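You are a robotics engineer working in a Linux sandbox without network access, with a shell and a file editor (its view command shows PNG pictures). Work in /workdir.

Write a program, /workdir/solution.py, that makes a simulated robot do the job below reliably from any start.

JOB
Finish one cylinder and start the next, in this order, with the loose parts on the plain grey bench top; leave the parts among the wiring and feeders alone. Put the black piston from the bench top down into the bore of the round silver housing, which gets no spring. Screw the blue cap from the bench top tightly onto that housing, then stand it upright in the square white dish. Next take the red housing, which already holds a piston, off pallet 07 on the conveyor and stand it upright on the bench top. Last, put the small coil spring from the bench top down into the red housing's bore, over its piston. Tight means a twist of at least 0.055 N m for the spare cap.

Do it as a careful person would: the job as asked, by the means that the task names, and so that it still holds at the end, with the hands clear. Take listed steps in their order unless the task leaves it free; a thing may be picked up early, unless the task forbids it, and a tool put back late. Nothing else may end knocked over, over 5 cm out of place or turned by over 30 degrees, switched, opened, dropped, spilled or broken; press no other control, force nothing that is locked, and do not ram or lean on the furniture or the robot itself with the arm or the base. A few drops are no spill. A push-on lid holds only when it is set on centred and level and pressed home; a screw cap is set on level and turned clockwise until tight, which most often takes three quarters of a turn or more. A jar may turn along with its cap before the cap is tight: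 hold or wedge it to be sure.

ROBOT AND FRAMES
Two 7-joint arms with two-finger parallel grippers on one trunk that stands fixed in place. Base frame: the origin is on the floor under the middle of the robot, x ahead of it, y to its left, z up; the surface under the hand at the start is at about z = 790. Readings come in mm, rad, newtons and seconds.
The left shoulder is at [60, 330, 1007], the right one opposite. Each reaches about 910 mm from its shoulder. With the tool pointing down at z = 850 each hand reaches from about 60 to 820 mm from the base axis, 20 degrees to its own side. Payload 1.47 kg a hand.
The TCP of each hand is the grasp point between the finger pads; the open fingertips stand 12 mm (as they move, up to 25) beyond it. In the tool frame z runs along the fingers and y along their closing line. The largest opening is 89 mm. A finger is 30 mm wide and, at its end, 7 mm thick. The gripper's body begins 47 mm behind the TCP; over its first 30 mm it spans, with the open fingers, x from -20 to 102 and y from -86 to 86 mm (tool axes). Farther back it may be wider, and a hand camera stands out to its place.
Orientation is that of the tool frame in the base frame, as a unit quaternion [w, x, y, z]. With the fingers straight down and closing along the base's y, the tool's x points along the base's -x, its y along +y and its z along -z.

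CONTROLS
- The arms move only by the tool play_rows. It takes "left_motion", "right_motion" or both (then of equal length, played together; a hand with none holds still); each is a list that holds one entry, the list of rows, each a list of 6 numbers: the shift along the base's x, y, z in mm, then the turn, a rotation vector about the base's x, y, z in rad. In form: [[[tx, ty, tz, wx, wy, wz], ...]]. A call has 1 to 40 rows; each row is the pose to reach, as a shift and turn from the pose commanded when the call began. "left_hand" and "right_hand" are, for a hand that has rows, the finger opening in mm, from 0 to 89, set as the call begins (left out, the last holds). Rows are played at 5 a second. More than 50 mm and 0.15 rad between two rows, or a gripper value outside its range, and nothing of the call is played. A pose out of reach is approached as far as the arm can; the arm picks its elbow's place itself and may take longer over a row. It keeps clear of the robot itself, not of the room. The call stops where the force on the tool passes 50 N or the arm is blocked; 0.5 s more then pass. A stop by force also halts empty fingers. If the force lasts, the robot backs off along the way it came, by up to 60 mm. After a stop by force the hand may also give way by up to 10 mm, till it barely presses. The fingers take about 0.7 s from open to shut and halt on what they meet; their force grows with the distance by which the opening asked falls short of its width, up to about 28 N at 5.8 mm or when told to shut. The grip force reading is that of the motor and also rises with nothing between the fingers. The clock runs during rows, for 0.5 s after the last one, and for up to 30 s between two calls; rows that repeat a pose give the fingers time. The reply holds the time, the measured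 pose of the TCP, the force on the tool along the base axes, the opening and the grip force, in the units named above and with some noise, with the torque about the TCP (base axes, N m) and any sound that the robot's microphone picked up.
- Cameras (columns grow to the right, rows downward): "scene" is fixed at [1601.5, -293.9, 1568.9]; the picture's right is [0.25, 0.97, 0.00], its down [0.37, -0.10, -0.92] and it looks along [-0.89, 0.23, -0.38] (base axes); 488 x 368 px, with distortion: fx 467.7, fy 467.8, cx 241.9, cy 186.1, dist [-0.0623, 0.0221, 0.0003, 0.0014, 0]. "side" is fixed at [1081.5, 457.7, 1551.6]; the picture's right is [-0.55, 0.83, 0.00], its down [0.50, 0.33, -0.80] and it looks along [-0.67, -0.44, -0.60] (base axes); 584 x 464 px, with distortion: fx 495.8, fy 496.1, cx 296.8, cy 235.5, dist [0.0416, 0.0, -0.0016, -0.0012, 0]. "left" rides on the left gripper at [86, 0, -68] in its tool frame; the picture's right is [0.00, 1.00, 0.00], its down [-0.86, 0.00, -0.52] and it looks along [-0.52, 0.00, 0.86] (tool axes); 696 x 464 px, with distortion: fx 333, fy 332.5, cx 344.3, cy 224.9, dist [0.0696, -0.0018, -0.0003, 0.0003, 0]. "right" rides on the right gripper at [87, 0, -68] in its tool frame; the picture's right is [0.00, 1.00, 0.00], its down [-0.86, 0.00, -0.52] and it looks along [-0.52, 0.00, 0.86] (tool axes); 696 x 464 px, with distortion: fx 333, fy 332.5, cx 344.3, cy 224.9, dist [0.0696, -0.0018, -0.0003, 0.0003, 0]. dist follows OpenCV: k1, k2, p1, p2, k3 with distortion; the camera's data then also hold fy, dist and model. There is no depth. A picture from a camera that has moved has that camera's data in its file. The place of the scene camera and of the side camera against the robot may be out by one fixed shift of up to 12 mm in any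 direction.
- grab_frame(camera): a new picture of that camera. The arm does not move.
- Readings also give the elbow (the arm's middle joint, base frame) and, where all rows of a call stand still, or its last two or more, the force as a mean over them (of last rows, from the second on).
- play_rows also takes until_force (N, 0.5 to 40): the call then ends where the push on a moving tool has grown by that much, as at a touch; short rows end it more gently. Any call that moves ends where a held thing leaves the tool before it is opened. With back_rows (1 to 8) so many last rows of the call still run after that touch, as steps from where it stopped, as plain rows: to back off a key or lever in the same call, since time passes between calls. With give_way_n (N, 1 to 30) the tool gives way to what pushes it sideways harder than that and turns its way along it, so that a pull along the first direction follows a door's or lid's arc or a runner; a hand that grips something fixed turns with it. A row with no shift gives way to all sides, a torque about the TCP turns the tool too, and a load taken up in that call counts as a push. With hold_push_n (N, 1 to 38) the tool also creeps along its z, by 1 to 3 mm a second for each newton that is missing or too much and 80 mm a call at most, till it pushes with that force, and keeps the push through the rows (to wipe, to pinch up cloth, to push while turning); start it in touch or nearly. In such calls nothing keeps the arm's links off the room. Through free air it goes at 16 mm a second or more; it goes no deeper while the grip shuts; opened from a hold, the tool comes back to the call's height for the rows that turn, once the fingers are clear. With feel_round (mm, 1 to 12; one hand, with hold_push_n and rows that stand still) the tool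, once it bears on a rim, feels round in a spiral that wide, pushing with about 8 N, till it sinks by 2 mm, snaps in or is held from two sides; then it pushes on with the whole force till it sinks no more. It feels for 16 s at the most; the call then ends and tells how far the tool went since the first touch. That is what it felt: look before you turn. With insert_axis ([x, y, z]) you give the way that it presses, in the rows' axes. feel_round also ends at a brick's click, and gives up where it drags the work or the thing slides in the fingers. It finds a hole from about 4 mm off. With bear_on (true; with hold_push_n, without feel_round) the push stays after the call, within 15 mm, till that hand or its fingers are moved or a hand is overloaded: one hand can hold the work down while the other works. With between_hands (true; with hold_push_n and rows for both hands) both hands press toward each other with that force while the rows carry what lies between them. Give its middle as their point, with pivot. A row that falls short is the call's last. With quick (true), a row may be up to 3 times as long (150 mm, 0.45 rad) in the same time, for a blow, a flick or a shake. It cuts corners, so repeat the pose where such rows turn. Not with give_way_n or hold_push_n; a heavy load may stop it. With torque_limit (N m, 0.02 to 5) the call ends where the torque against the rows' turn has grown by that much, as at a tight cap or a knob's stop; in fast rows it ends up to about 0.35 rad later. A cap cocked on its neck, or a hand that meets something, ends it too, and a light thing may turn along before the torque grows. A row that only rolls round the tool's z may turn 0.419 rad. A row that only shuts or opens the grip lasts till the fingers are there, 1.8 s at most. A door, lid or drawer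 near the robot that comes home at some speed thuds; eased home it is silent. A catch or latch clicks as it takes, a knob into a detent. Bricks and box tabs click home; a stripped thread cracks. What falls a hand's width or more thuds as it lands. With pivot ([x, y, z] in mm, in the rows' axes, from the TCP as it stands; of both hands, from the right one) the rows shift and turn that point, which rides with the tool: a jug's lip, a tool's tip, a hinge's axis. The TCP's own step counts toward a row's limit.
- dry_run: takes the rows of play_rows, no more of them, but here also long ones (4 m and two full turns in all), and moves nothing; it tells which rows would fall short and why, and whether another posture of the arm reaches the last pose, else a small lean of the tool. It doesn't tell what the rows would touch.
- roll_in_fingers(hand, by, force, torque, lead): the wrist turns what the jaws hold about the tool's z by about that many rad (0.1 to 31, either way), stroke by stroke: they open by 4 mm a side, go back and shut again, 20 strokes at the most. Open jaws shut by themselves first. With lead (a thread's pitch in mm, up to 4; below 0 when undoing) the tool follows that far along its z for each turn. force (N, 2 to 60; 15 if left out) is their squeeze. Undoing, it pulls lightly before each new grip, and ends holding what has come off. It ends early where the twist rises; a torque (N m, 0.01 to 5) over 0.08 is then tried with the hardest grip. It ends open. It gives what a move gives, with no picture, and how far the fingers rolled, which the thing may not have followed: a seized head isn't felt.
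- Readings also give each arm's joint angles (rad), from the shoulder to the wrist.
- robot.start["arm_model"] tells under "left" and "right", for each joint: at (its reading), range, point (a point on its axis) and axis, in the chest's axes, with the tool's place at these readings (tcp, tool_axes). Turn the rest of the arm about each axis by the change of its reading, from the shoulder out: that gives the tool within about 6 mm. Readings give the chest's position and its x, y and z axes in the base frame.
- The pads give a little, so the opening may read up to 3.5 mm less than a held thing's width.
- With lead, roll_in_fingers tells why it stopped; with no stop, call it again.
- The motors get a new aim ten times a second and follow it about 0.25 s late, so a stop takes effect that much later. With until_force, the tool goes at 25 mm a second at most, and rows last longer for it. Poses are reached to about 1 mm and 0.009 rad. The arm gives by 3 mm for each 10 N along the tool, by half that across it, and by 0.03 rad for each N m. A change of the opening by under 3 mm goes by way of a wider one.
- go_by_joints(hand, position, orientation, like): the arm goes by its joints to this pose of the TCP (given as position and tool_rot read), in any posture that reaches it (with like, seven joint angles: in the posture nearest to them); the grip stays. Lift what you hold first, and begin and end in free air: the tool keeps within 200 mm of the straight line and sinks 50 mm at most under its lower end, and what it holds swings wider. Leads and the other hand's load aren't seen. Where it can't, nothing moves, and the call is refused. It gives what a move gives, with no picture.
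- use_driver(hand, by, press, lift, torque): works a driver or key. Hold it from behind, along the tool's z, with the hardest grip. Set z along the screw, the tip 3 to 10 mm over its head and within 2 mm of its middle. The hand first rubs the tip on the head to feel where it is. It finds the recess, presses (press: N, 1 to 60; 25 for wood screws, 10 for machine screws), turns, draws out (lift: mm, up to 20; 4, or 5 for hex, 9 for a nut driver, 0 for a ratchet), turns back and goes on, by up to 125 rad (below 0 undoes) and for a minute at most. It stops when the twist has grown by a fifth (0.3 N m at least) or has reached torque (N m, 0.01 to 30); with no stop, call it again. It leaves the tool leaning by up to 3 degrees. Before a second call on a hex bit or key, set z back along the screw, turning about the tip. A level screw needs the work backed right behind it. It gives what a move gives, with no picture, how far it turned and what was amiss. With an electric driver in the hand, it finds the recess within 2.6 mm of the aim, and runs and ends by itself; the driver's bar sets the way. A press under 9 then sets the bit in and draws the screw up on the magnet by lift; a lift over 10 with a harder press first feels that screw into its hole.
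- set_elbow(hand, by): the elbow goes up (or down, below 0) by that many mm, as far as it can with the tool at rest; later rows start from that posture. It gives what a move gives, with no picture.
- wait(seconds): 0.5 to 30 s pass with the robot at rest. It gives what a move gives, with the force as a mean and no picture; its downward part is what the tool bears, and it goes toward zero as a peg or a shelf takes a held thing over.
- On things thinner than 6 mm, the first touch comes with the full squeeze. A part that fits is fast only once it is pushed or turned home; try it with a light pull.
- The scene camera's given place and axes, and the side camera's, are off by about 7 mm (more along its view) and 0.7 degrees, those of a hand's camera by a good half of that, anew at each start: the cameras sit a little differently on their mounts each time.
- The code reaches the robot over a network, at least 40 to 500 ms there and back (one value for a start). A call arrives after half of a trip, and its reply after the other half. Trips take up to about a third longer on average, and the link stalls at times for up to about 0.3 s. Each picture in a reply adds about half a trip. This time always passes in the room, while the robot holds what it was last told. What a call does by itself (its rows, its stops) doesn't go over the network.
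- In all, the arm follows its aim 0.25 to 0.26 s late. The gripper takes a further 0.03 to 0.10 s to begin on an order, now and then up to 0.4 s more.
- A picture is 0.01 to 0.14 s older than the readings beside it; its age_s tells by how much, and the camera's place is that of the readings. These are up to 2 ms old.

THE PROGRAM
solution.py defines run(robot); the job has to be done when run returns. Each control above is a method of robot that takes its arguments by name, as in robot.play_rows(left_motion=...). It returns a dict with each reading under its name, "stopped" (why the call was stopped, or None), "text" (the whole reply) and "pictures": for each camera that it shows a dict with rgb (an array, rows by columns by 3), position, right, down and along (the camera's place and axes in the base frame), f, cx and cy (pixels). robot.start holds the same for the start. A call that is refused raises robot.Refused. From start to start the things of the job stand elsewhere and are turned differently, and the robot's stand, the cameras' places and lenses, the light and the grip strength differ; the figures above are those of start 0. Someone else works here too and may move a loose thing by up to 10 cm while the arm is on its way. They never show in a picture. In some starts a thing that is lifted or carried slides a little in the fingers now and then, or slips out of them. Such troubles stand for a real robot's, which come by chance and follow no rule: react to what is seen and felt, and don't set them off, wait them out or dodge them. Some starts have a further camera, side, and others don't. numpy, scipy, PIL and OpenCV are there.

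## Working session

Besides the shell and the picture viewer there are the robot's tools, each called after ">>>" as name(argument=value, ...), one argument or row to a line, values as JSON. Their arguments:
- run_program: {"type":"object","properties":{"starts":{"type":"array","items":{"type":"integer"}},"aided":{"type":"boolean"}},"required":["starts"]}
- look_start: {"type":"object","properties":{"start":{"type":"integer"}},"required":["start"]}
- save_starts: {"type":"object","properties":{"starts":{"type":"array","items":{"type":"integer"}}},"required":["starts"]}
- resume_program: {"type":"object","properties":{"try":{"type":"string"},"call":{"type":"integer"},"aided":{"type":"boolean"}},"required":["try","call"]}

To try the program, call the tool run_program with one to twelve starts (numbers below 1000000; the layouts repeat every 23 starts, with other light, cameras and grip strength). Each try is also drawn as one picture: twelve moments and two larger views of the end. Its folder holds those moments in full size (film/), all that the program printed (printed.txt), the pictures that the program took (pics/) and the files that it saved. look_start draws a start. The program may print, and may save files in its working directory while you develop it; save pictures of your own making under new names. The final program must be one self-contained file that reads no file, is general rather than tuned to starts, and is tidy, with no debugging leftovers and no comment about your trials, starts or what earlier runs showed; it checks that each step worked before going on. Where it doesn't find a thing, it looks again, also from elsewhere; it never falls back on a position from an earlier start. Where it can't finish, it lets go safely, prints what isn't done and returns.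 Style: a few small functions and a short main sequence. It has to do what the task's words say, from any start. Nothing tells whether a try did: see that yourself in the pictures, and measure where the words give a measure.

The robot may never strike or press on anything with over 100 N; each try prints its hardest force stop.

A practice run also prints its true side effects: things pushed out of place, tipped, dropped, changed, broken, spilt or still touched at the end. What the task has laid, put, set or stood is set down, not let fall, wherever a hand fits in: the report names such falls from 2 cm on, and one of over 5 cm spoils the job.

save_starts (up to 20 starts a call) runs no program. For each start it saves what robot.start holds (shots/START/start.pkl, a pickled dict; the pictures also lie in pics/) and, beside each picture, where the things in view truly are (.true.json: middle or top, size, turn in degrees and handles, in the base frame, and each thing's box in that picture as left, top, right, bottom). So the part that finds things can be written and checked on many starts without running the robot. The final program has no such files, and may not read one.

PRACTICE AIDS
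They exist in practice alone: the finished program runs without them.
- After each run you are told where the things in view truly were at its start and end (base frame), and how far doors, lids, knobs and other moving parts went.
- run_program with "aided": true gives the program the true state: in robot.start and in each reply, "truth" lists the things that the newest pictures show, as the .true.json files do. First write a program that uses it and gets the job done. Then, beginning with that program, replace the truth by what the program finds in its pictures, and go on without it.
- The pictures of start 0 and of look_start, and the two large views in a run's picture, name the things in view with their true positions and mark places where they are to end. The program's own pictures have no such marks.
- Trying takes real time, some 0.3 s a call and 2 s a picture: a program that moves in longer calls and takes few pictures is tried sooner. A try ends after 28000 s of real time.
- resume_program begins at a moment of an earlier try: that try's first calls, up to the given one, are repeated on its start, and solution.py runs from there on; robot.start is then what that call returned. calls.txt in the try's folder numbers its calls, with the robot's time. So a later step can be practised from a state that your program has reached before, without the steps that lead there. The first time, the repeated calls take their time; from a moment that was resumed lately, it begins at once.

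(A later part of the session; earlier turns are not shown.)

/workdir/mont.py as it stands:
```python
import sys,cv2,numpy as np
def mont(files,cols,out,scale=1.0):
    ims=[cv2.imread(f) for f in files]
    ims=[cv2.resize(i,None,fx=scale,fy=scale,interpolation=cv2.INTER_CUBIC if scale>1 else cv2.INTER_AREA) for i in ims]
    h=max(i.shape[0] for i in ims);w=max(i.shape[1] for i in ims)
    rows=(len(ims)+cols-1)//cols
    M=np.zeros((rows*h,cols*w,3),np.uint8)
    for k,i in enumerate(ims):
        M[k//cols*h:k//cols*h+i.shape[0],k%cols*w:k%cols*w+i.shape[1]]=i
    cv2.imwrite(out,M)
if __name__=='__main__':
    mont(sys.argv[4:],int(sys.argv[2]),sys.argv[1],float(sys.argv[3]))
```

View /workdir/v/a.png

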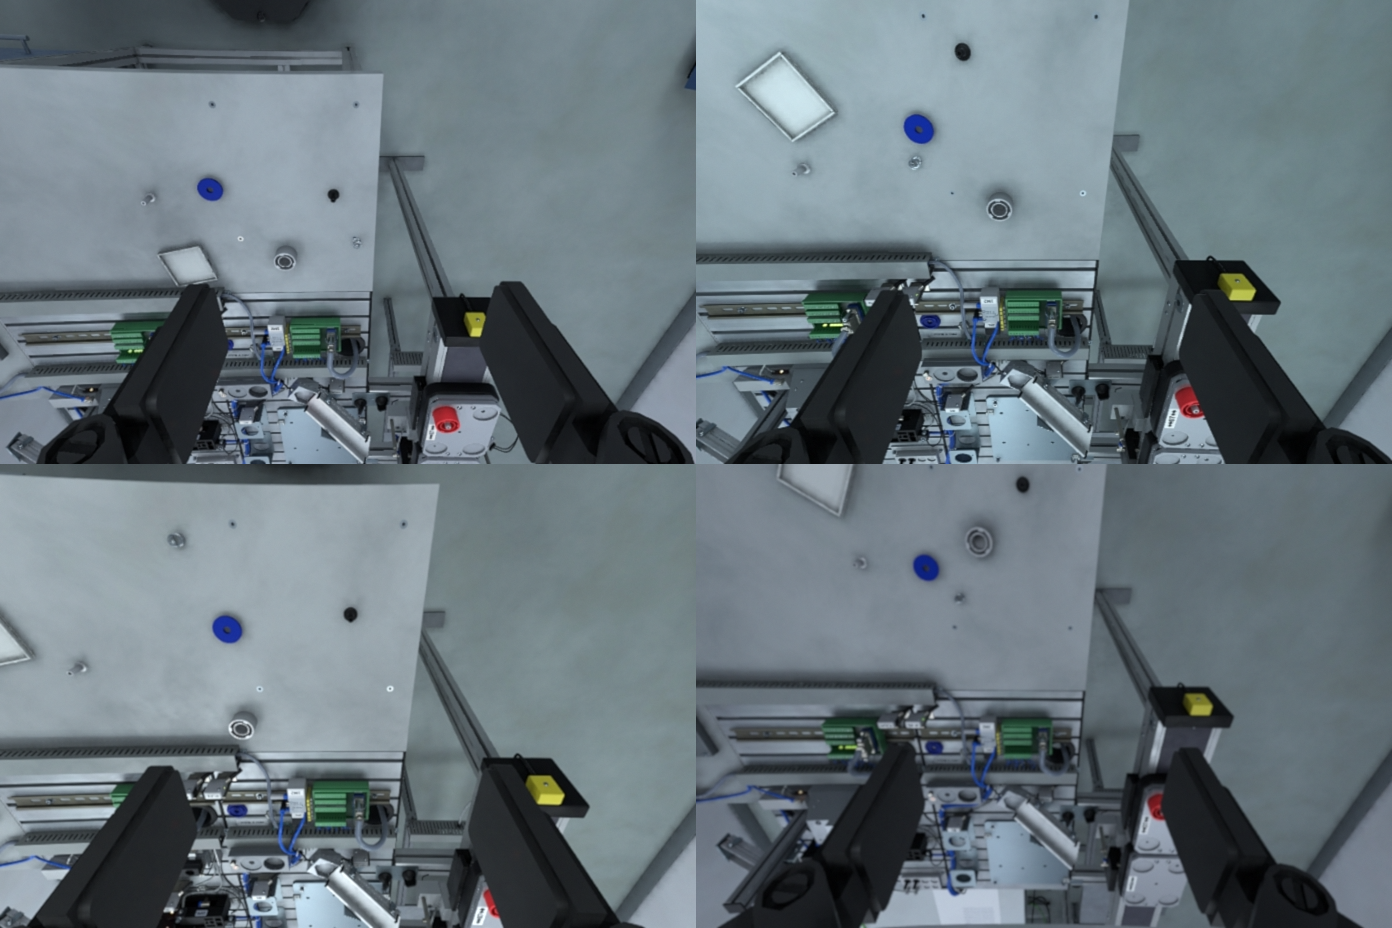

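View /workdir/v/b.png

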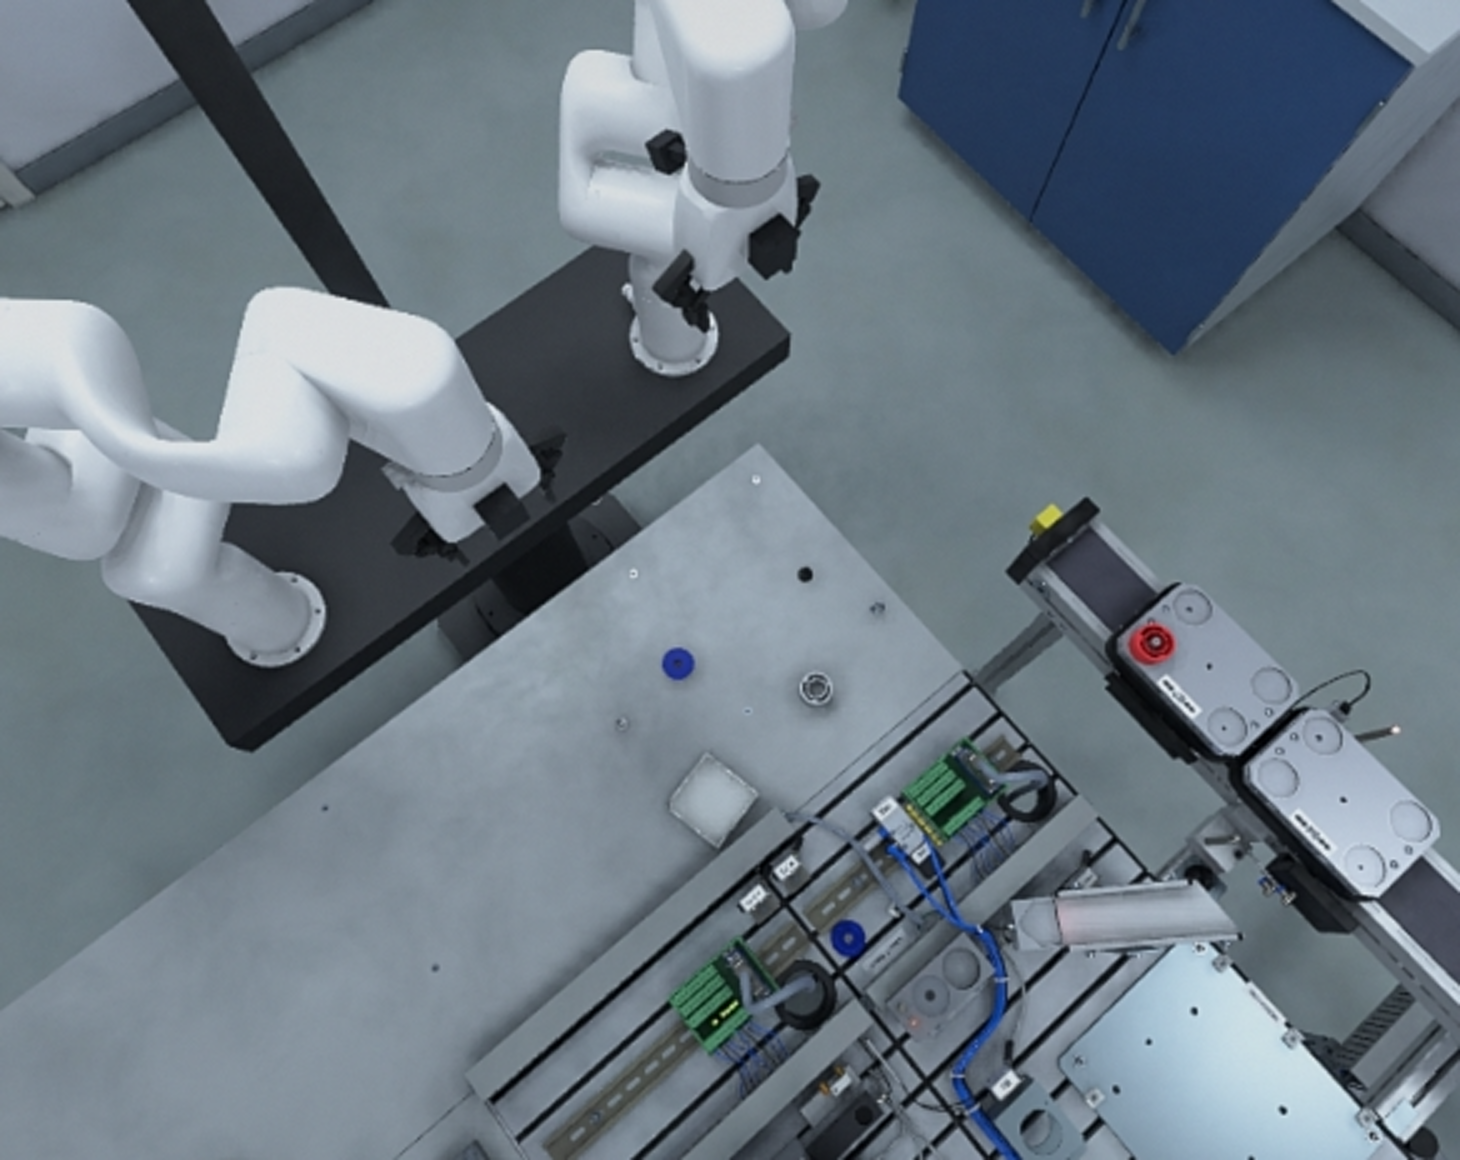

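```bash
cd /workdir; cat > solution.py <<'E'
import numpy as np, os, json, pickle
from scipy.spatial.transform import Rotation as Rot
def quat(q): return Rot.from_quat([q[1],q[2],q[3],q[0]])
DOWN=quat([0,0,1,0])
def run(robot):
    print(os.getcwd(), os.listdir('.'), os.path.exists('/workdir/mont.py'))
    st={'r':robot.start}
    print(robot.start['truth'])
    T={}
    for t in robot.start['truth']:
        T.setdefault(t['name'],t.get('centre') or t.get('top'))
    def move(h,p,R,**k):
        r=st['r']; p0=np.array(r[h+'_position']); R0=quat(r[h+'_tool_rot'])
        d=np.array(p)-p0; w=(R*R0.inv()).as_rotvec()
        n=int(max(1,np.ceil(np.linalg.norm(d)/40),np.ceil(np.linalg.norm(w)/0.13)))
        rows=[list(np.r_[d,w]*(i+1)/n) for i in range(n)]
        r=robot.play_rows(**{h+'_motion':[rows]},**k); st['r']=r
        print(h,np.round(p,1),r[h+'_position'],r['stopped'],list(r['pictures']))
        return r
    r=move('right',[300,-350,1150],DOWN)
    print(r['text']); print(r.keys())
    for n in ['housing silver','large piston','spare cap','coil spring','small piston','weighing dish']:
        p=np.array(T[n],float)
        move('left',[p[0],p[1],900],DOWN)
        move('left',[p[0]+30,p[1],835],DOWN)
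        robot.grab_frame(camera='left')
        move('left',[p[0],p[1],900],DOWN)
    p=np.array(T['housing red'],float)
    move('left',[500,250,1100],DOWN)
    move('left',[p[0],p[1],1100],DOWN)
    robot.grab_frame(camera='left')
    r=move('left',[p[0],p[1],1010],DOWN)
    g=robot.grab_frame(camera='left')
    print(g.keys(), g['text'])
E
```

```text
(no output)
```

>>> run_program(
  starts=[1],
  aided=true,
)

```text
start 1: the program ran to its end; ended at 42 s after 30 calls; force stops 0; side effects: none; picture: runs/003_start1/film.png
truly, at the start (base frame, mm): large piston middle [462.0, 229.0, 802.0], turned 8.0 degrees; housing silver top [585.0, 139.0, 793.0], turned -46.0 degrees; large-bore housing middle [585.0, 139.0, 802.0], turned -124.0 degrees; weighing dish top [606.0, -42.0, 793.0], turned -167.0 degrees; large-bore housing middle [792.0, 413.0, 973.0], turned -100.0 degrees; assembly bench top top [480.0, -350.0, 790.0], turned -90.0 degrees; coil spring middle [556.0, 269.0, 798.0], turned -44.0 degrees; housing red top [792.0, 413.0, 964.0], turned -90.0 degrees; small piston middle [465.0, -70.0, 802.0], turned -90.0 degrees; spare cap middle [450.0, 30.0, 794.0], turned -90.0 degrees
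truly, at the end (base frame, mm): large piston middle [462.0, 229.0, 802.0], turned 8.0 degrees; housing silver top [585.0, 139.0, 793.0], turned -46.0 degrees; large-bore housing middle [585.0, 139.0, 802.0], turned -124.0 degrees; weighing dish top [606.0, -42.0, 793.0], turned -167.0 degrees; large-bore housing middle [792.0, 413.0, 973.0], turned -100.0 degrees; assembly bench top top [480.0, -350.0, 790.0], turned -90.0 degrees; coil spring middle [556.0, 269.0, 798.0], turned -44.0 degrees; housing red top [792.0, 413.0, 964.0], turned -90.0 degrees; small piston middle [792.0, 413.0, 976.0], turned -90.0 degrees; near limit switch middle [650.0, 448.0, 939.0], slid to -0.0 (shut 0.0, open 4.0); carrier pallet middle [848.0, 447.0, 944.0], turned -90.0 degrees; carrier pallet middle [1027.0, 447.0, 944.0], turned -90.0 degrees; conveyor clamp knob middle [1033.0, 337.0, 802.0], turned to 0.0 degrees (shut 0.0, open 180.0)
truly, parts that move: spring slide slides from 0 (shut) to 80 (open) mm: 0 at the start, 0 to 0 on the way, 0 at the end; near limit switch slides from 0 (shut) to 4 (open) mm: -0 at the start, -0 to -0 on the way, -0 at the end; conveyor clamp knob turns from 0 (shut) to 180 (open) degrees: 0 at the start, 0 to 0 on the way, 0 at the end
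foot_top_z': [790.0, 798.0]}]
right [ 300 -350 1150] [300.0, -351.0, 1150.6] None []
t: 2.2
left_position: [302.5, 249.4, 1222.6]
left_tool_rot: [0.0, 0.0, 1.0, 0.0]
left_contact_force: [-0.7, 0.8, 0.1]
left_wrist_torque: [-0.01, -0.01, 0.02]
left_grip_width: 88.7
left_finger_force: 0.1
left_joint angles: [0.922, -0.632, -0.304, 1.799, -0.19, 1.946, -2.538]
left_elbow: [-7.2, 442.8, 1271.9]
right_position: [300.0, -351.0, 1150.6]
right_tool_rot: [0.0, -0.001, 1.0, 0.002]
right_contact_force: [0.3, 0.4, -0.4]
right_wrist_torque: [-0.04, 0.02, 0.0]
right_grip_width: 88.8
right_finger_force: 0.2
right_joint angles: [0.627, -0.829, -0.358, 2.112, -0.265, 1.815, -2.829]
right_elbow: [-77.8, -452.8, 1238.7]
right joints allow a turn about the tool's z of: [6.283, -1.571]
chest position: [-0.0, 0.1, 1007.1]
chest axes: [[1.0, 0.0, 0.0], [0.0, 1.0, -0.0002], [0.0, 0.0002, 1.0]]
dict_keys(['stopped', 'text', 't', 'left_position', 'left_tool_rot', 'left_contact_force', 'left_wrist_torque', 'left_grip_width', 'left_finger_force', 'left_joint angles', 'left_elbow', 'right_position', 'right_tool_rot', 'right_contact_force', 'right_wrist_torque', 'right_grip_width', 'right_finger_force', 'right_joint angles', 'right_elbow', "right joints allow a turn about the tool's z of", 'chest position', 'chest axes', 'truth', 'pictures'])
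left [585. 139. 900.] [585.2, 139.1, 901.3] None []
left [615. 139. 835.] [614.7, 138.2, 834.8] None []
left [585. 139. 900.] [585.3, 139.2, 898.7] None []
left [462. 229. 900.] [461.6, 228.6, 900.3] None []
left [492. 229. 835.] [491.6, 229.5, 835.2] None []
left [462. 229. 900.] [462.4, 229.8, 900.3] None []
left [450.  30. 900.] [451.4, 28.3, 900.0] None []
left [480.  30. 835.] [478.9, 31.9, 833.4] None []
left [450.  30. 900.] [450.0, 29.4, 900.4] None []
left [556. 269. 900.] [556.0, 267.6, 901.7] None []
left [586. 269. 835.] [585.5, 269.9, 833.8] None []
left [556. 269. 900.] [556.3, 269.3, 898.9] None []
left [465. -70. 900.] [465.3, -68.7, 900.2] None []
left [495. -70. 835.] [495.4, -71.0, 835.9] None []
left [465. -70. 900.] [464.7, -71.3, 898.4] None []
left [606. -42. 900.] [606.5, -41.1, 901.7] None []
left [636. -42. 835.] [636.2, -42.2, 835.7] None []
left [606. -42. 900.] [604.7, -41.3, 899.6] None []
left [ 500  250 1100] [499.9, 249.4, 1098.4] None []
left [ 792.  413. 1100.] [687.5, 355.1, 1101.5] None []
left [ 792.  413. 1010.] [692.3, 358.7, 1094.9] None []
dict_keys(['stopped', 'text', 'taken', 'truth', 'pictures']) taken
```

```bash
cd /workdir; ls -R runs/003_start1 | head -70; head -c 600 runs/003_start1/printed.txt; cat runs/003_start1/calls.txt | head
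```

```text
runs/003_start1:
calls.txt
film
film.png
pics
printed.txt
solution.py

runs/003_start1/film:
00_0s.png
01_6s.png
02_6s.png
03_12s.png
04_17s.png
05_22s.png
06_22s.png
07_28s.png
08_33s.png
09_41s.png
10_41s.png
11_42s.png

runs/003_start1/pics:
000_left.json
000_left.png
000_right.json
000_right.png
000_scene.json
000_scene.png
000_side.json
000_side.png
005_left.json
005_left.png
010_left.json
010_left.png
015_left.json
015_left.png
020_left.json
020_left.png
025_left.json
025_left.png
030_left.json
030_left.png
035_left.json
035_left.png
037_left.json
037_left.png
/workdir/runs/003_start1 ['.link', 'solution.py', 'printed.txt', 'pics'] True
[{'name': 'large piston', 'centre': [462.0, 229.0, 802.0], 'size': [20.0, 19.0, 24.0], 'yaw': 8.0, 'tilt': 0, 'foot_top_z': [790.0, 814.0]}, {'name': 'housing silver', 'top': [585.0, 139.0, 793.0], 'size': [21.0, 21.0], 'yaw': -46.0}, {'name': 'large-bore housing', 'centre': [585.0, 139.0, 802.0], 'size': [40.0, 40.0, 25.0], 'yaw': -124.0, 'tilt': 0, 'foot_top_z': [790.0, 815.0]}, {'name': 'weighing dish', 'top': [606.0, -42.0, 793.0], 'size': [72.0, 72.0], 'yaw': -167.0}, {'name': 'large-bore housing', 'centre': [791 2.2 s play_rows
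2 6.0 s play_rows
3 7.2 s play_rows
4 7.4 s grab_frame
5 9.3 s play_rows
6 11.5 s play_rows
7 12.5 s play_rows
8 12.6 s grab_frame
9 13.9 s play_rows
10 15.8 s play_rows
```

```bash
cd /workdir; python3 mont.py v/a.png 2 1 runs/003_start1/pics/0{05,10,15,20,25,30}_left.png
```

```text
(no output)
```

View /workdir/v/a.png

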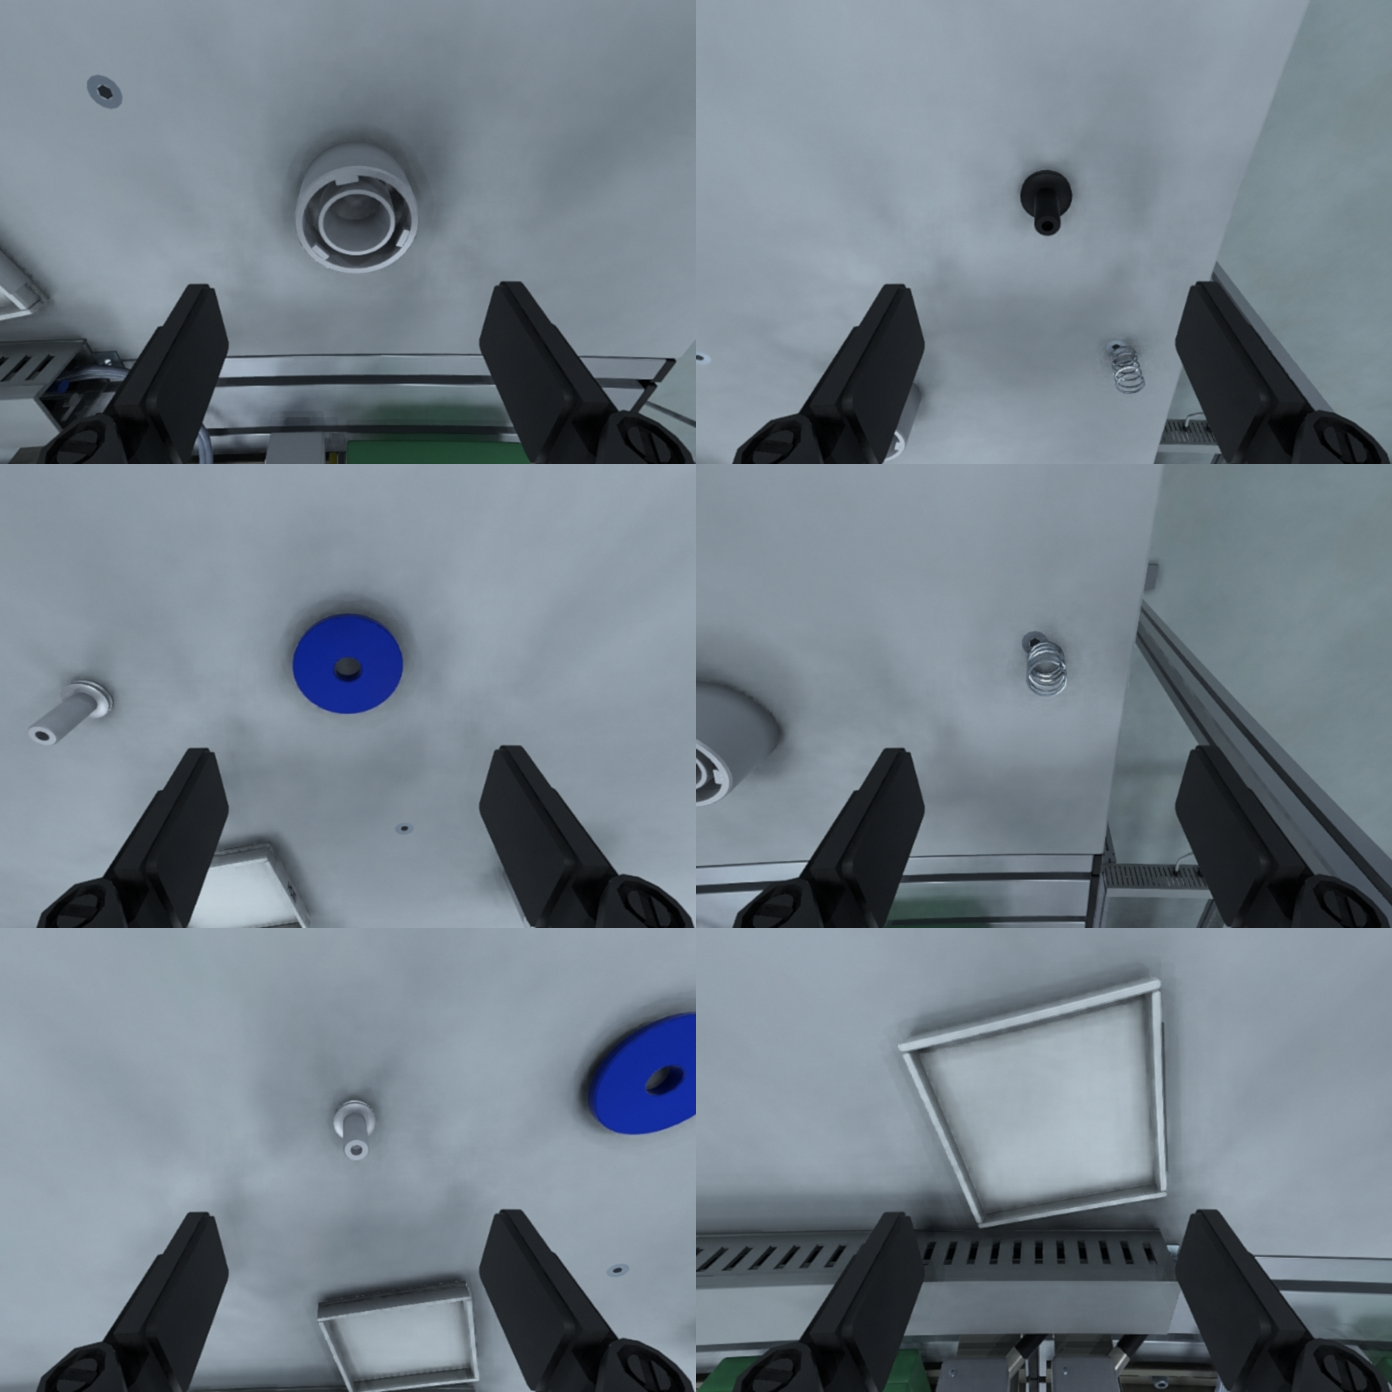

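```bash
cd /workdir; mkdir -p dev; cat > dev/lib0.py <<'E'
import numpy as np
from scipy.spatial.transform import Rotation as Rot
np.set_printoptions(precision=2,suppress=True,linewidth=200)
def quat(q): return Rot.from_quat([q[1],q[2],q[3],q[0]])
DOWN=quat([0,0,1,0])
def down(yaw=0,tilt=0):
    "yaw deg about base z; tilt deg: fingers lean forward (away from camera side)"
    return Rot.from_euler('z',yaw,degrees=True)*Rot.from_euler('y',-tilt,degrees=True)*DOWN
class Arm:
    def __init__(s,robot,h):
        s.robot=robot;s.h=h;s.r=robot.start;s.sync()
    def sync(s):
        s.p=s.pos.copy();s.R=s.rot
    @property
    def pos(s): return np.array(s.r[s.h+'_position'])
    @property
    def rot(s): return quat(s.r[s.h+'_tool_rot'])
    def get(s,k): return s.r[s.h+'_'+k]
    def move(s,p=None,R=None,grip=None,step=40,turn=0.13,hold=0,v=True,**k):
        p=s.p if p is None else np.array(p,float);R=s.R if R is None else R
        d=p-s.p;w=(R*s.R.inv()).as_rotvec()
        n=int(min(40-hold,max(1,np.ceil(np.linalg.norm(d)/step),np.ceil(np.linalg.norm(w)/turn))))
        rows=[[float(x) for x in np.r_[d,w]*min(1,(i+1)/n)] for i in range(n+hold)]
        if grip is not None:k[s.h+'_hand']=grip
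        s.r=s.robot.play_rows(**{s.h+'_motion':[rows]},**k)
        s.p,s.R=p,R
        if v: s.show()
        if s.r['stopped']: s.sync()
        return s.r
    def show(s):
        print(s.r['t'],s.h,'cmd',s.p,'err',s.pos-s.p,np.degrees((s.rot*s.R.inv()).as_rotvec()),'F',s.get('contact_force'),'T',s.get('wrist_torque'),'g',s.get('grip_width'),s.get('finger_force'),s.r['stopped'])
    def wait(s,t):
        s.r=s.robot.wait(seconds=t);s.show();return s.r
def truth(r):
    T={}
    for t in r['truth']:
        T.setdefault(t['name'],np.array(t.get('centre') or t.get('top')))
    return T
E
cat > solution.py <<'E'
import sys; sys.path.insert(0,'/workdir/dev')
from lib0 import *
def run(robot):
    T=truth(robot.start)
    L=Arm(robot,'left');R=Arm(robot,'right')
    R.move([300,-350,1150],DOWN)
    L.move([360,150,900],DOWN); L.wait(0.5); L.wait(1); L.wait(2)
    for g in [89,60,45,38,25,13,8,0]:
        L.move([360,150,825],DOWN,grip=g,hold=4)
        robot.grab_frame(camera='left')
        r=L.move([360,150,795],step=1.5,until_force=3)
        print(g,L.pos)
        if g==89: print(r['text'])
        L.wait(1); print(g,L.pos)
    L.move([360,150,900],DOWN,grip=89)
    for d in [(1,0,0),(1,0,0),(-1,0,0),(-.5,0,0),(0,.5,0),(0,.5,0),(0,-1,0),(0,0,1),(0,0,-2)]:
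        L.move(L.p+d)
    # side views: camera below/level with the part
    for n in ['spare cap','housing silver','large piston','coil spring','small piston']:
        p=T[n]
        L.move([p[0]-60,p[1],900],down(0,35))
        L.move([p[0]-50,p[1],835],down(0,35))
        robot.grab_frame(camera='left')
        L.move([p[0]-60,p[1],900],down(0,35))
E
```

```text
(no output)
```

>>> run_program(
  starts=[1],
  aided=true,
)

```text
start 1: the program ran to its end; ended at 90 s after 67 calls; force stops 0; side effects: none; picture: runs/004_start1/film.png
truly, at the start (base frame, mm): large piston middle [462.0, 229.0, 802.0], turned 8.0 degrees; housing silver top [585.0, 139.0, 793.0], turned -46.0 degrees; large-bore housing middle [585.0, 139.0, 802.0], turned -124.0 degrees; weighing dish top [606.0, -42.0, 793.0], turned -167.0 degrees; large-bore housing middle [792.0, 413.0, 973.0], turned -100.0 degrees; assembly bench top top [480.0, -350.0, 790.0], turned -90.0 degrees; coil spring middle [556.0, 269.0, 798.0], turned -44.0 degrees; housing red top [792.0, 413.0, 964.0], turned -90.0 degrees; small piston middle [465.0, -70.0, 802.0], turned -90.0 degrees; spare cap middle [450.0, 30.0, 794.0], turned -90.0 degrees
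truly, at the end (base frame, mm): large piston middle [462.0, 229.0, 802.0], turned 8.0 degrees; housing silver top [585.0, 139.0, 793.0], turned -46.0 degrees; large-bore housing middle [585.0, 139.0, 802.0], turned -124.0 degrees; weighing dish top [606.0, -42.0, 793.0], turned -167.0 degrees; large-bore housing middle [792.0, 413.0, 973.0], turned -100.0 degrees; assembly bench top top [480.0, -350.0, 790.0], turned -90.0 degrees; coil spring middle [556.0, 269.0, 798.0], turned -44.0 degrees; housing red top [792.0, 413.0, 964.0], turned -90.0 degrees; small piston middle [465.0, -70.0, 802.0], turned -90.0 degrees; spare cap middle [450.0, 30.0, 794.0], turned -90.0 degrees; weighing dish middle [606.0, -42.0, 795.0], turned -167.0 degrees; stray cap middle [826.0, -19.0, 794.0], turned -90.0 degrees
.4, 0.0] T [0.0, -0.04, 0.01] g 88.8 0.1 None
67.0 left cmd [360.5 151.  900. ] err [-0.6 -0.6  0.2] [-0.23  0.11  0.  ] F [-1.2, -0.4, 0.3] T [0.05, 0.01, 0.0] g 88.8 0.1 None
67.9 left cmd [360.5 150.  900. ] err [-0.5 -0.8  0.1] [-0.23  0.11  0.  ] F [-1.0, 0.4, 0.1] T [-0.02, -0.01, -0.02] g 88.8 0.0 None
68.7 left cmd [360.5 150.  901. ] err [-0.2 -0.8  0.2] [-0.23  0.11  0.  ] F [0.1, -0.1, -0.1] T [0.02, 0.0, -0.02] g 88.8 0.0 None
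69.5 left cmd [360.5 150.  899. ] err [-0.3 -0.6  0. ] [-0.23  0.11  0.  ] F [0.2, 0.2, 0.3] T [0.02, 0.01, -0.01] g 88.8 0.2 None
71.2 left cmd [390.  30. 900.] err [0.3 0.4 0.4] [-0.29  0.45  0.15] F [0.1, 0.5, 0.8] T [-0.05, 0.0, 0.04] g 88.8 0.0 None
72.2 left cmd [400.  30. 835.] err [-0.4  0.2  0.2] [-0.29  0.34  0.15] F [0.7, 0.2, 0.1] T [-0.03, 0.01, -0.01] g 88.8 0.1 None
73.5 left cmd [390.  30. 900.] err [-0.5  0.3 -1.1] [-0.18  0.34 -0.18] F [0.1, -0.5, -0.3] T [-0.02, 0.04, -0.07] g 88.5 0.1 None
75.1 left cmd [525. 139. 900.] err [ 0.3  1.1 -0.1] [ 0.03  0.34 -0.11] F [0.2, -1.0, -0.2] T [0.03, -0.01, -0.01] g 88.7 0.1 None
76.1 left cmd [535. 139. 835.] err [ 0.7 -0.6  0.2] [ 0.03  0.09 -0.11] F [0.9, 1.5, 0.4] T [0.03, 0.05, 0.01] g 88.7 0.2 None
77.4 left cmd [525. 139. 900.] err [-0.8 -1.2  0.1] [ 0.07  0.34 -0.22] F [-1.0, 0.8, -1.1] T [-0.03, 0.0, 0.03] g 88.3 0.0 None
78.8 left cmd [402. 229. 900.] err [-1.4  0.6  0.3] [-0.07  0.09 -0.14] F [0.0, 0.6, 0.3] T [0.0, -0.01, -0.04] g 88.9 0.1 None
79.9 left cmd [412. 229. 835.] err [-0.2  0.4  1. ] [-0.07 -0.02 -0.14] F [0.2, -1.4, 0.1] T [-0.03, -0.01, -0.02] g 88.9 0.0 None
81.2 left cmd [402. 229. 900.] err [-0.9  1.4  0.8] [ 0.03  0.09 -0.11] F [0.2, -1.2, 0.4] T [-0.04, 0.01, -0.03] g 88.9 0.1 None
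82.6 left cmd [496. 269. 900.] err [-0.1  1.7  0.4] [ 0.03  0.09 -0.11] F [-1.2, 0.2, 0.6] T [-0.01, -0.02, -0.02] g 88.9 0.0 None
83.9 left cmd [506. 269. 835.] err [0.2 0.9 1. ] [ 0.03 -0.02 -0.11] F [0.3, 0.2, 0.2] T [0.0, -0.03, -0.03] g 88.9 0.1 None
85.4 left cmd [496. 269. 900.] err [-0.7  0.8  0.1] [ 0.14  0.09 -0.07] F [-0.7, -0.5, -1.2] T [0.01, 0.01, 0.03] g 88.9 0.1 None
87.9 left cmd [405. -70. 900.] err [0.2 0.3 0.2] [0.07 0.09 0.14] F [0.8, -0.4, 0.6] T [0.0, 0.04, 0.0] g 88.9 0.0 None
89.1 left cmd [415. -70. 835.] err [-0.6 -0.2 -0.2] [ 0.03  0.09 -0.11] F [-0.6, -0.4, -0.3] T [0.0, -0.02, 0.0] g 88.9 0.1 None
90.4 left cmd [405. -70. 900.] err [ 0.1 -0.1 -0.9] [ 0.03  0.09 -0.11] F [0.7, 1.0, -0.7] T [-0.01, -0.01, -0.01] g 88.4 0.0 None
```

```bash
cd /workdir; cut -c1-200 runs/004_start1/printed.txt | head -80; ls runs/004_start1/pics/*.png; python3 mont.py v/a.png 2 1 $(ls runs/004_start1/pics/*left.png | tail -6)
```

```text
2.2 right cmd [ 300. -350. 1150.] err [ 0.  -0.6  0. ] [0.23 0.   0.11] F [0.3, 0.4, -0.3] T [-0.04, 0.02, 0.0] g 88.8 0.2 None
5.4 left cmd [360. 150. 900.] err [0.9 0.4 0.1] [0. 0. 0.] F [0.6, -0.2, -0.6] T [0.04, -0.01, 0.0] g 88.7 0.0 None
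6.6 left cmd [360. 150. 900.] err [1.6 0.2 0.3] [0. 0. 0.] F [0.1, -0.4, -0.1] T [-0.01, 0.01, -0.01] g 88.7 0.1 None
8.2 left cmd [360. 150. 900.] err [1.6 0.2 0.3] [0. 0. 0.] F [-0.1, 0.2, -0.2] T [0.01, 0.0, 0.02] g 88.7 0.1 None
10.8 left cmd [360. 150. 900.] err [1.6 0.2 0.3] [0. 0. 0.] F [-0.4, -1.2, -0.2] T [-0.02, 0.01, 0.0] g 88.7 0.1 None
13.4 left cmd [360. 150. 825.] err [ 0.9 -1.2 -0.1] [0. 0. 0.] F [0.3, 0.1, -0.5] T [-0.02, 0.0, -0.01] g 88.7 0.1 None
17.6 left cmd [360. 150. 795.] err [ 0.  -0.8  7.2] [0. 0. 0.] F [-0.2, -0.3, 0.9] T [-0.02, 0.03, 0.03] g 88.7 0.3 stopped in row 17 (left hand): the force on the tool changed by as much as was asked
89 [360.  149.2 802.2]
t: 17.6
left_position: [360.0, 149.2, 802.2]
left_tool_rot: [0.0, 0.0, 1.0, 0.0]
left_contact_force: [-0.2, -0.3, 0.9]
left_wrist_torque: [-0.02, 0.03, 0.03]
left_grip_width: 88.7
left_finger_force: 0.3
left_joint angles: [0.998, -0.079, -0.464, 2.672, -0.068, 0.541, -2.548]
left_elbow: [92.5, 326.1, 1303.6]
right_position: [299.9, -350.8, 1150.1]
right_tool_rot: [0.0, 0.0, 1.0, 0.0]
right_contact_force: [-0.2, 0.3, -0.1]
right_wrist_torque: [0.01, -0.01, 0.02]
right_grip_width: 88.8
right_finger_force: 0.0
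right_joint angles: [0.625, -0.827, -0.354, 2.114, -0.267, 1.815, -2.829]
right_elbow: [-76.1, -449.0, 1238.7]
left joints allow a turn about the tool's z of: [0.524, -5.585]
chest position: [-0.0, -0.1, 1007.1]
chest axes: [[1.0, 0.0, 0.0], [0.0, 1.0, 0.0], [0.0, 0.0, 1.0]]
stopped in row 17 (left hand): the force on the tool changed by as much as was asked; the commanded pose now lies on the row's line, as far along as the tool got
19.3 left cmd [360.  149.2 802.2] err [-0.1  0.   0. ] [0. 0. 0.] F [0.5, 0.8, 0.7] T [0.03, -0.03, 0.0] g 88.7 0.0 None
89 [359.9 149.2 802.2]
20.9 left cmd [360. 150. 825.] err [ 0.5  1.4 -0.4] [0.11 0.11 0.  ] F [0.3, -0.6, 0.2] T [0.02, -0.02, 0.0] g 59.8 0.1 None
24.0 left cmd [360. 150. 795.] err [ 0.1  0.2 16.3] [0.   0.11 0.  ] F [0.5, -0.2, 0.0] T [0.04, 0.0, 0.0] g 59.8 0.1 stopped in row 11 (left hand): the force on the tool changed by as much as was ask
60 [360.1 150.2 811.3]
25.6 left cmd [360.1 150.2 811.3] err [0. 0. 0.] [ 0.11  0.   -0.  ] F [0.0, 0.6, -0.3] T [-0.03, 0.01, -0.03] g 59.8 0.0 None
60 [360.1 150.2 811.3]
27.3 left cmd [360. 150. 825.] err [-0.6  0.3 -0.4] [0.11 0.11 0.  ] F [-0.1, 0.1, 0.5] T [-0.01, 0.0, -0.01] g 45.3 0.1 None
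29.9 left cmd [360. 150. 795.] err [-0.5  0.3 18.5] [0.11 0.11 0.  ] F [-0.7, 0.3, 0.3] T [-0.03, 0.0, 0.05] g 45.3 0.1 stopped in row 9 (left hand): the force on the tool changed by as much as was as
45 [359.5 150.3 813.5]
31.5 left cmd [359.5 150.3 813.5] err [ 0.2 -0.1  0. ] [0. 0. 0.] F [-0.6, -0.1, -0.1] T [-0.01, 0.01, -0.01] g 45.3 0.1 None
45 [359.7 150.2 813.5]
33.1 left cmd [360. 150. 825.] err [ 0.2  0.3 -0.4] [ 0.   -0.34  0.  ] F [-0.3, -0.8, 0.8] T [-0.01, -0.01, 0.01] g 38.0 0.1 None
35.7 left cmd [360. 150. 795.] err [ 0.5 -0.1 19.2] [ 0.   -0.34  0.  ] F [1.1, 0.2, 0.7] T [0.01, 0.03, 0.02] g 38.0 0.1 stopped in row 9 (left hand): the force on the tool changed by as much as was 
38 [360.5 149.9 814.2]
37.4 left cmd [360.5 149.9 814.2] err [ 0.  -0.1  0. ] [ 0.   -0.11  0.  ] F [0.1, -0.2, -0.3] T [0.01, 0.01, 0.0] g 38.0 0.1 None
38 [360.5 149.8 814.2]
39.0 left cmd [360. 150. 825.] err [ 0.6 -0.1  0.3] [0.   0.11 0.  ] F [-0.1, 0.5, -0.5] T [0.01, 0.0, -0.03] g 25.4 0.0 None
41.6 left cmd [360. 150. 795.] err [ 0.   0.  20.1] [0.   0.11 0.  ] F [0.5, -0.3, -0.8] T [0.01, 0.0, 0.01] g 25.4 0.1 stopped in row 8 (left hand): the force on the tool changed by as much as was as
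25 [360.  150.  815.1]
43.2 left cmd [360.  150.  815.1] err [ 0.  -0.1  0. ] [0. 0. 0.] F [-0.3, -0.1, 0.5] T [0.01, 0.02, -0.01] g 25.4 0.1 None
25 [360.  149.9 815.1]
44.8 left cmd [360. 150. 825.] err [-0.4  0.  -0.2] [0.   0.11 0.  ] F [0.2, 0.1, -0.5] T [-0.01, 0.01, 0.01] g 13.0 0.1 None
47.3 left cmd [360. 150. 795.] err [-0.1 -0.2 20.3] [0.   0.11 0.  ] F [-1.3, 0.4, 0.3] T [-0.02, -0.01, -0.03] g 13.0 0.0 stopped in row 8 (left hand): the force on the tool changed by as much as was
13 [359.9 149.8 815.3]
49.0 left cmd [359.9 149.8 815.3] err [0.1 0.  0. ] [0. 0. 0.] F [-0.9, 0.9, -0.2] T [-0.01, 0.01, 0.0] g 13.0 0.2 None
13 [360.  149.8 815.3]
50.6 left cmd [360. 150. 825.] err [ 0.8  0.8 -0.7] [0.   0.11 0.  ] F [-0.7, -0.5, -1.2] T [0.03, 0.01, 0.01] g 8.3 0.2 None
53.2 left cmd [360. 150. 795.] err [-0.5  0.1 20. ] [0.   0.11 0.  ] F [-0.3, 0.3, 0.2] T [0.02, 0.01, -0.03] g 8.3 0.1 stopped in row 9 (left hand): the force on the tool changed by as much as was as
8 [359.5 150.1 815. ]
54.8 left cmd [359.5 150.1 815. ] err [0.1 0.  0. ] [0. 0. 0.] F [-0.8, 0.6, -0.6] T [0.03, -0.01, 0.01] g 8.3 0.1 None
8 [359.6 150.1 815. ]
56.4 left cmd [360. 150. 825.] err [0.5 0.1 0. ] [ 0.   -0.34  0.  ] F [-0.3, 0.4, 0.7] T [0.02, 0.02, 0.03] g 0.1 20.9 None
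59.1 left cmd [360. 150. 795.] err [ 0.8  0.  19.5] [ 0.   -0.34  0.  ] F [-0.3, 0.2, 0.5] T [-0.02, 0.0, -0.02] g 0.1 20.7 stopped in row 9 (left hand): the force on the tool changed by as much as wa
0 [360.8 150.  814.5]
60.8 left cmd [360.8 150.  814.5] err [ 0.  -0.1  0. ] [ 0.   -0.11  0.  ] F [-0.8, 0.2, -0.8] T [-0.01, 0.0, 0.03] g 0.1 20.3 None
0 [360.8 149.9 814.5]
62.0 left cmd [360. 150. 900.] err [-0.4  0.9  1.1] [-0.34 -0.11  0.  ] F [0.3, 0.0, -0.4] T [-0.01, 0.02, -0.01] g 88.8 0.0 None
62.9 left cmd [361. 150. 900.] err [-0.5  0.3  0.5] [-0.23  0.11  0.  ] F [0.5, 0.5, -0.3] T [-0.03, -0.01, 0.03] g 88.8 0.1 None
63.7 left cmd [362. 150. 900.] err [-0.8  0.3  0.1] [-0.23  0.11  0.  ] F [1.1, 0.1, 0.0] T [0.0, 0.01, 0.02] g 88.8 0.0 None
64.5 left cmd [361. 150. 900.] err [-1.2  0.4  0.1] [-0.23  0.11  0.  ] F [0.1, -0.3, 0.7] T [0.01, 0.0, 0.02] g 88.8 0.0 None
65.4 left cmd [360.5 150.  900. ] err [-0.6  0.4  0.2] [-0.23  0.11  0.  ] F [0.5, 0.2, -0.4] T [-0.02, 0.0, 0.05] g 88.8 0.1 None
66.2 left cmd [360.5 150.5 900. ] err [-0.6 -0.1  0.2] [-0.23  0.11  0.  ] F [0.6, 0.4, 0.0] T [0.0, -0.04, 0.01] g 88.8 0.1 None
67.0 left cmd [360.5 151.  900. ] err [-0.6 -0.6  0.2] [-0.23  0.11  0.  ] F [-1.2, -0.4, 0.3] T [0.05, 0.01, 0.0] g 88.8 0.1 None
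67.9 left cmd [360.5 150.  900. ] err [-0.5 -0.8  0.1] [-0.23  0.11  0.  ] F [-1.0, 0.4, 0.1] T [-0.02, -0.01, -0.02] g 88.8 0.0 None
68.7 left cmd [360.5 150.  901. ] err [-0.2 -0.8  0.2] [-0.23  0.11  0.  ] F [0.1, -0.1, -0.1] T [0.02, 0.0, -0.02] g 88.8 0.0 None
69.5 left cmd [360.5 150.  899. ] err [-0.3 -0.6  0. ] [-0.23  0.11  0.  ] F [0.2, 0.2, 0.3] T [0.02, 0.01, -0.01] g 88.8 0.2 None
71.2 left cmd [390.  30. 900.] err [0.3 0.4 0.4] [-0.29  0.45  0.15] F [0.1, 0.5, 0.8] T [-0.05, 0.0, 0.04] g 88.8 0.0 None
72.2 left cmd [400.  30. 835.] err [-0.4  0.2  0.2] [-0.29  0.34  0.15] F [0.7, 0.2, 0.1] T [-0.03, 0.01, -0.01] g 88.8 0.1 None
73.5 left cmd [390.  30. 900.] err [-0.5  0.3 -1.1] [-0.18  0.34 -0.18] F [0.1, -0.5, -0.3] T [-0.02, 0.04, -0.07] g 88.5 0.1 None
75.1 left cmd [525. 139. 900.] err [ 0.3  1.1 -0.1] [ 0.03  0.34 -0.11] F [0.2, -1.0, -0.2] T [0.03, -0.01, -0.01] g 88.7 0.1 None
runs/004_start1/pics/000_left.png
runs/004_start1/pics/000_right.png
runs/004_start1/pics/000_scene.png
runs/004_start1/pics/000_side.png
runs/004_start1/pics/009_left.png
runs/004_start1/pics/014_left.png
runs/004_start1/pics/019_left.png
runs/004_start1/pics/024_left.png
runs/004_start1/pics/029_left.png
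runs/004_start1/pics/034_left.png
runs/004_start1/pics/039_left.png
runs/004_start1/pics/044_left.png
runs/004_start1/pics/062_left.png
runs/004_start1/pics/066_left.png
runs/004_start1/pics/071_left.png
runs/004_start1/pics/076_left.png
runs/004_start1/pics/081_left.png
```

View /workdir/v/a.png

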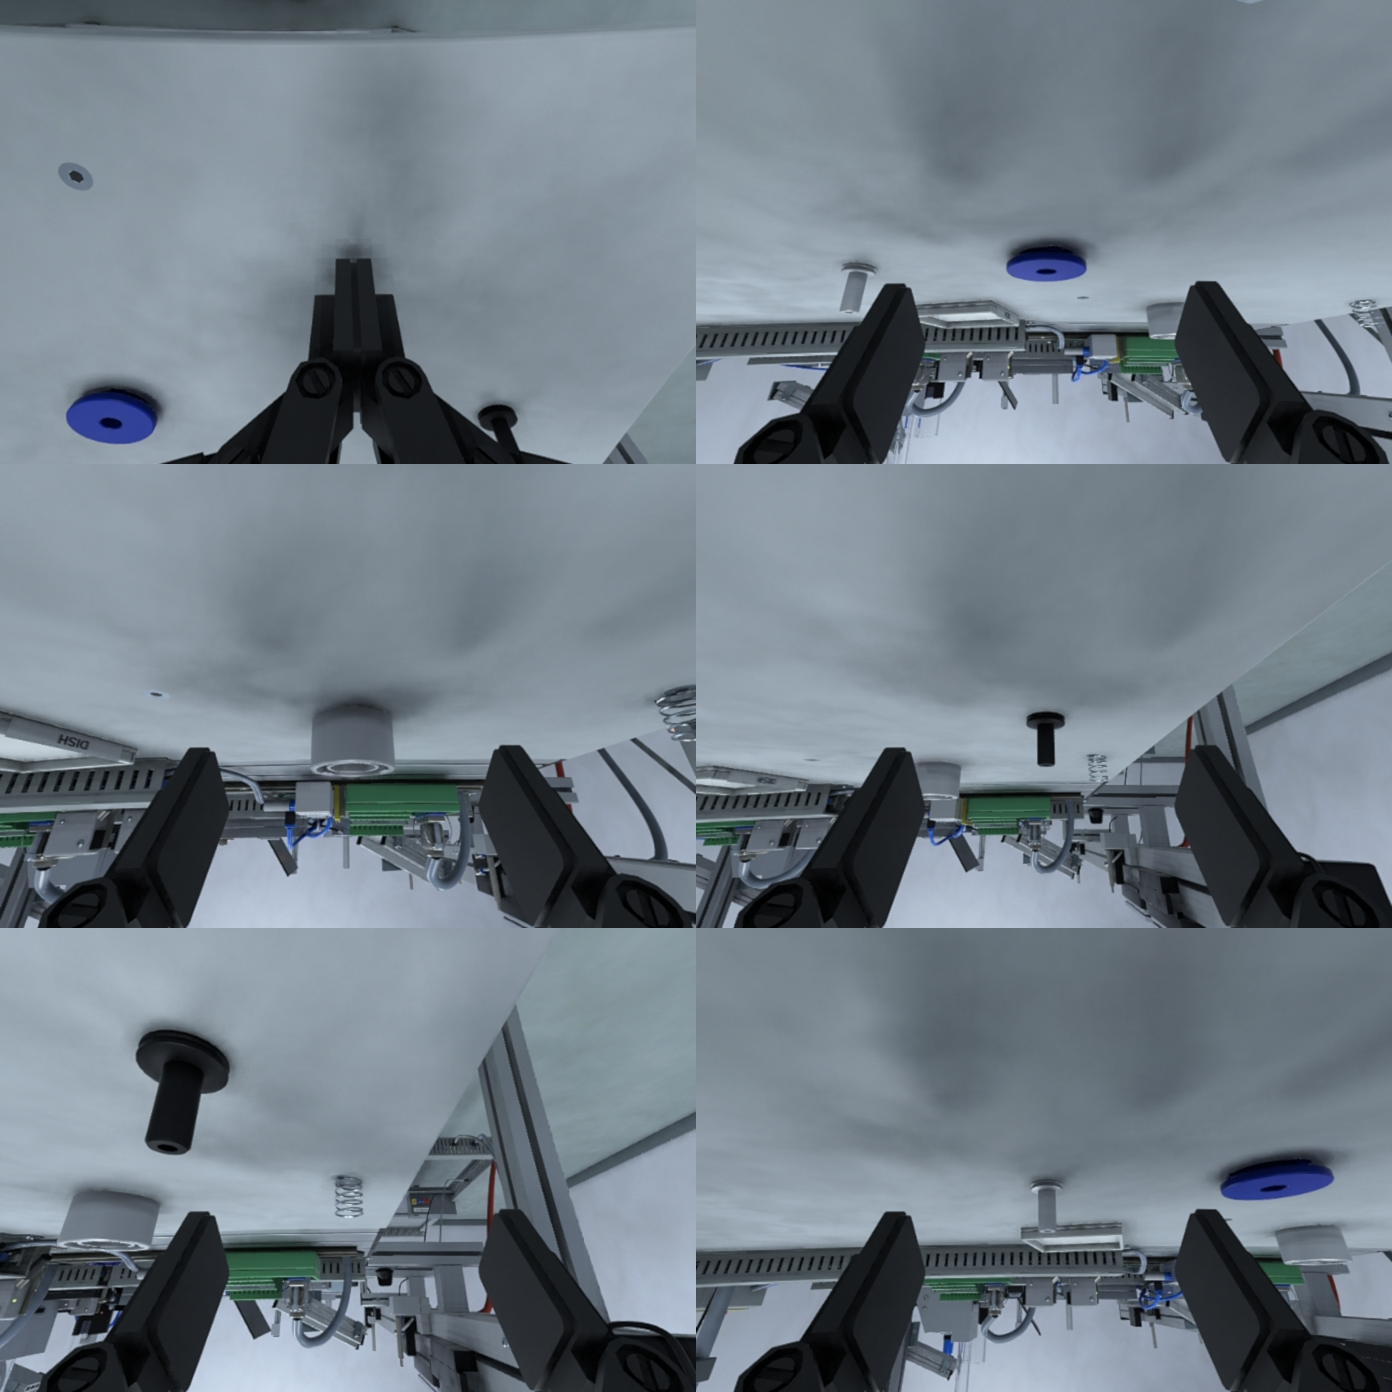

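```bash
cd /workdir; cat > crop.py <<'E'
import sys,cv2,numpy as np
# crop.py out scale cols half  file:x:y ...
out=sys.argv[1];sc=float(sys.argv[2]);cols=int(sys.argv[3]);h=int(sys.argv[4]);ims=[]
for a in sys.argv[5:]:
    f,x,y,*g=a.split(':');x=int(x);y=int(y)
    im=cv2.copyMakeBorder(cv2.imread(f),h,h,h,h,cv2.BORDER_CONSTANT)
    c=im[y:y+2*h,x:x+2*h]
    if g: c=(255*(c/255.)**float(g[0])).astype(np.uint8)
    ims.append(cv2.resize(c,None,fx=sc,fy=sc,interpolation=cv2.INTER_CUBIC))
s=ims[0].shape[0];rows=(len(ims)+cols-1)//cols
M=np.zeros((rows*s,cols*s,3),np.uint8)
for k,i in enumerate(ims):M[k//cols*s:(k//cols+1)*s,k%cols*s:(k%cols+1)*s]=i
cv2.imwrite(out,M)
E
P=runs/004_start1/pics; Q=runs/003_start1/pics; python3 crop.py v/a.png 3.5 3 70 $P/062_left.png:350:262:0.7 $P/044_left.png:112:415:0.7 $P/076_left.png:183:165:0.6 $Q/005_left.png:357:208 $Q/020_left.png:350:203 $P/076_left.png:348:268
```

```text
(no output)
```

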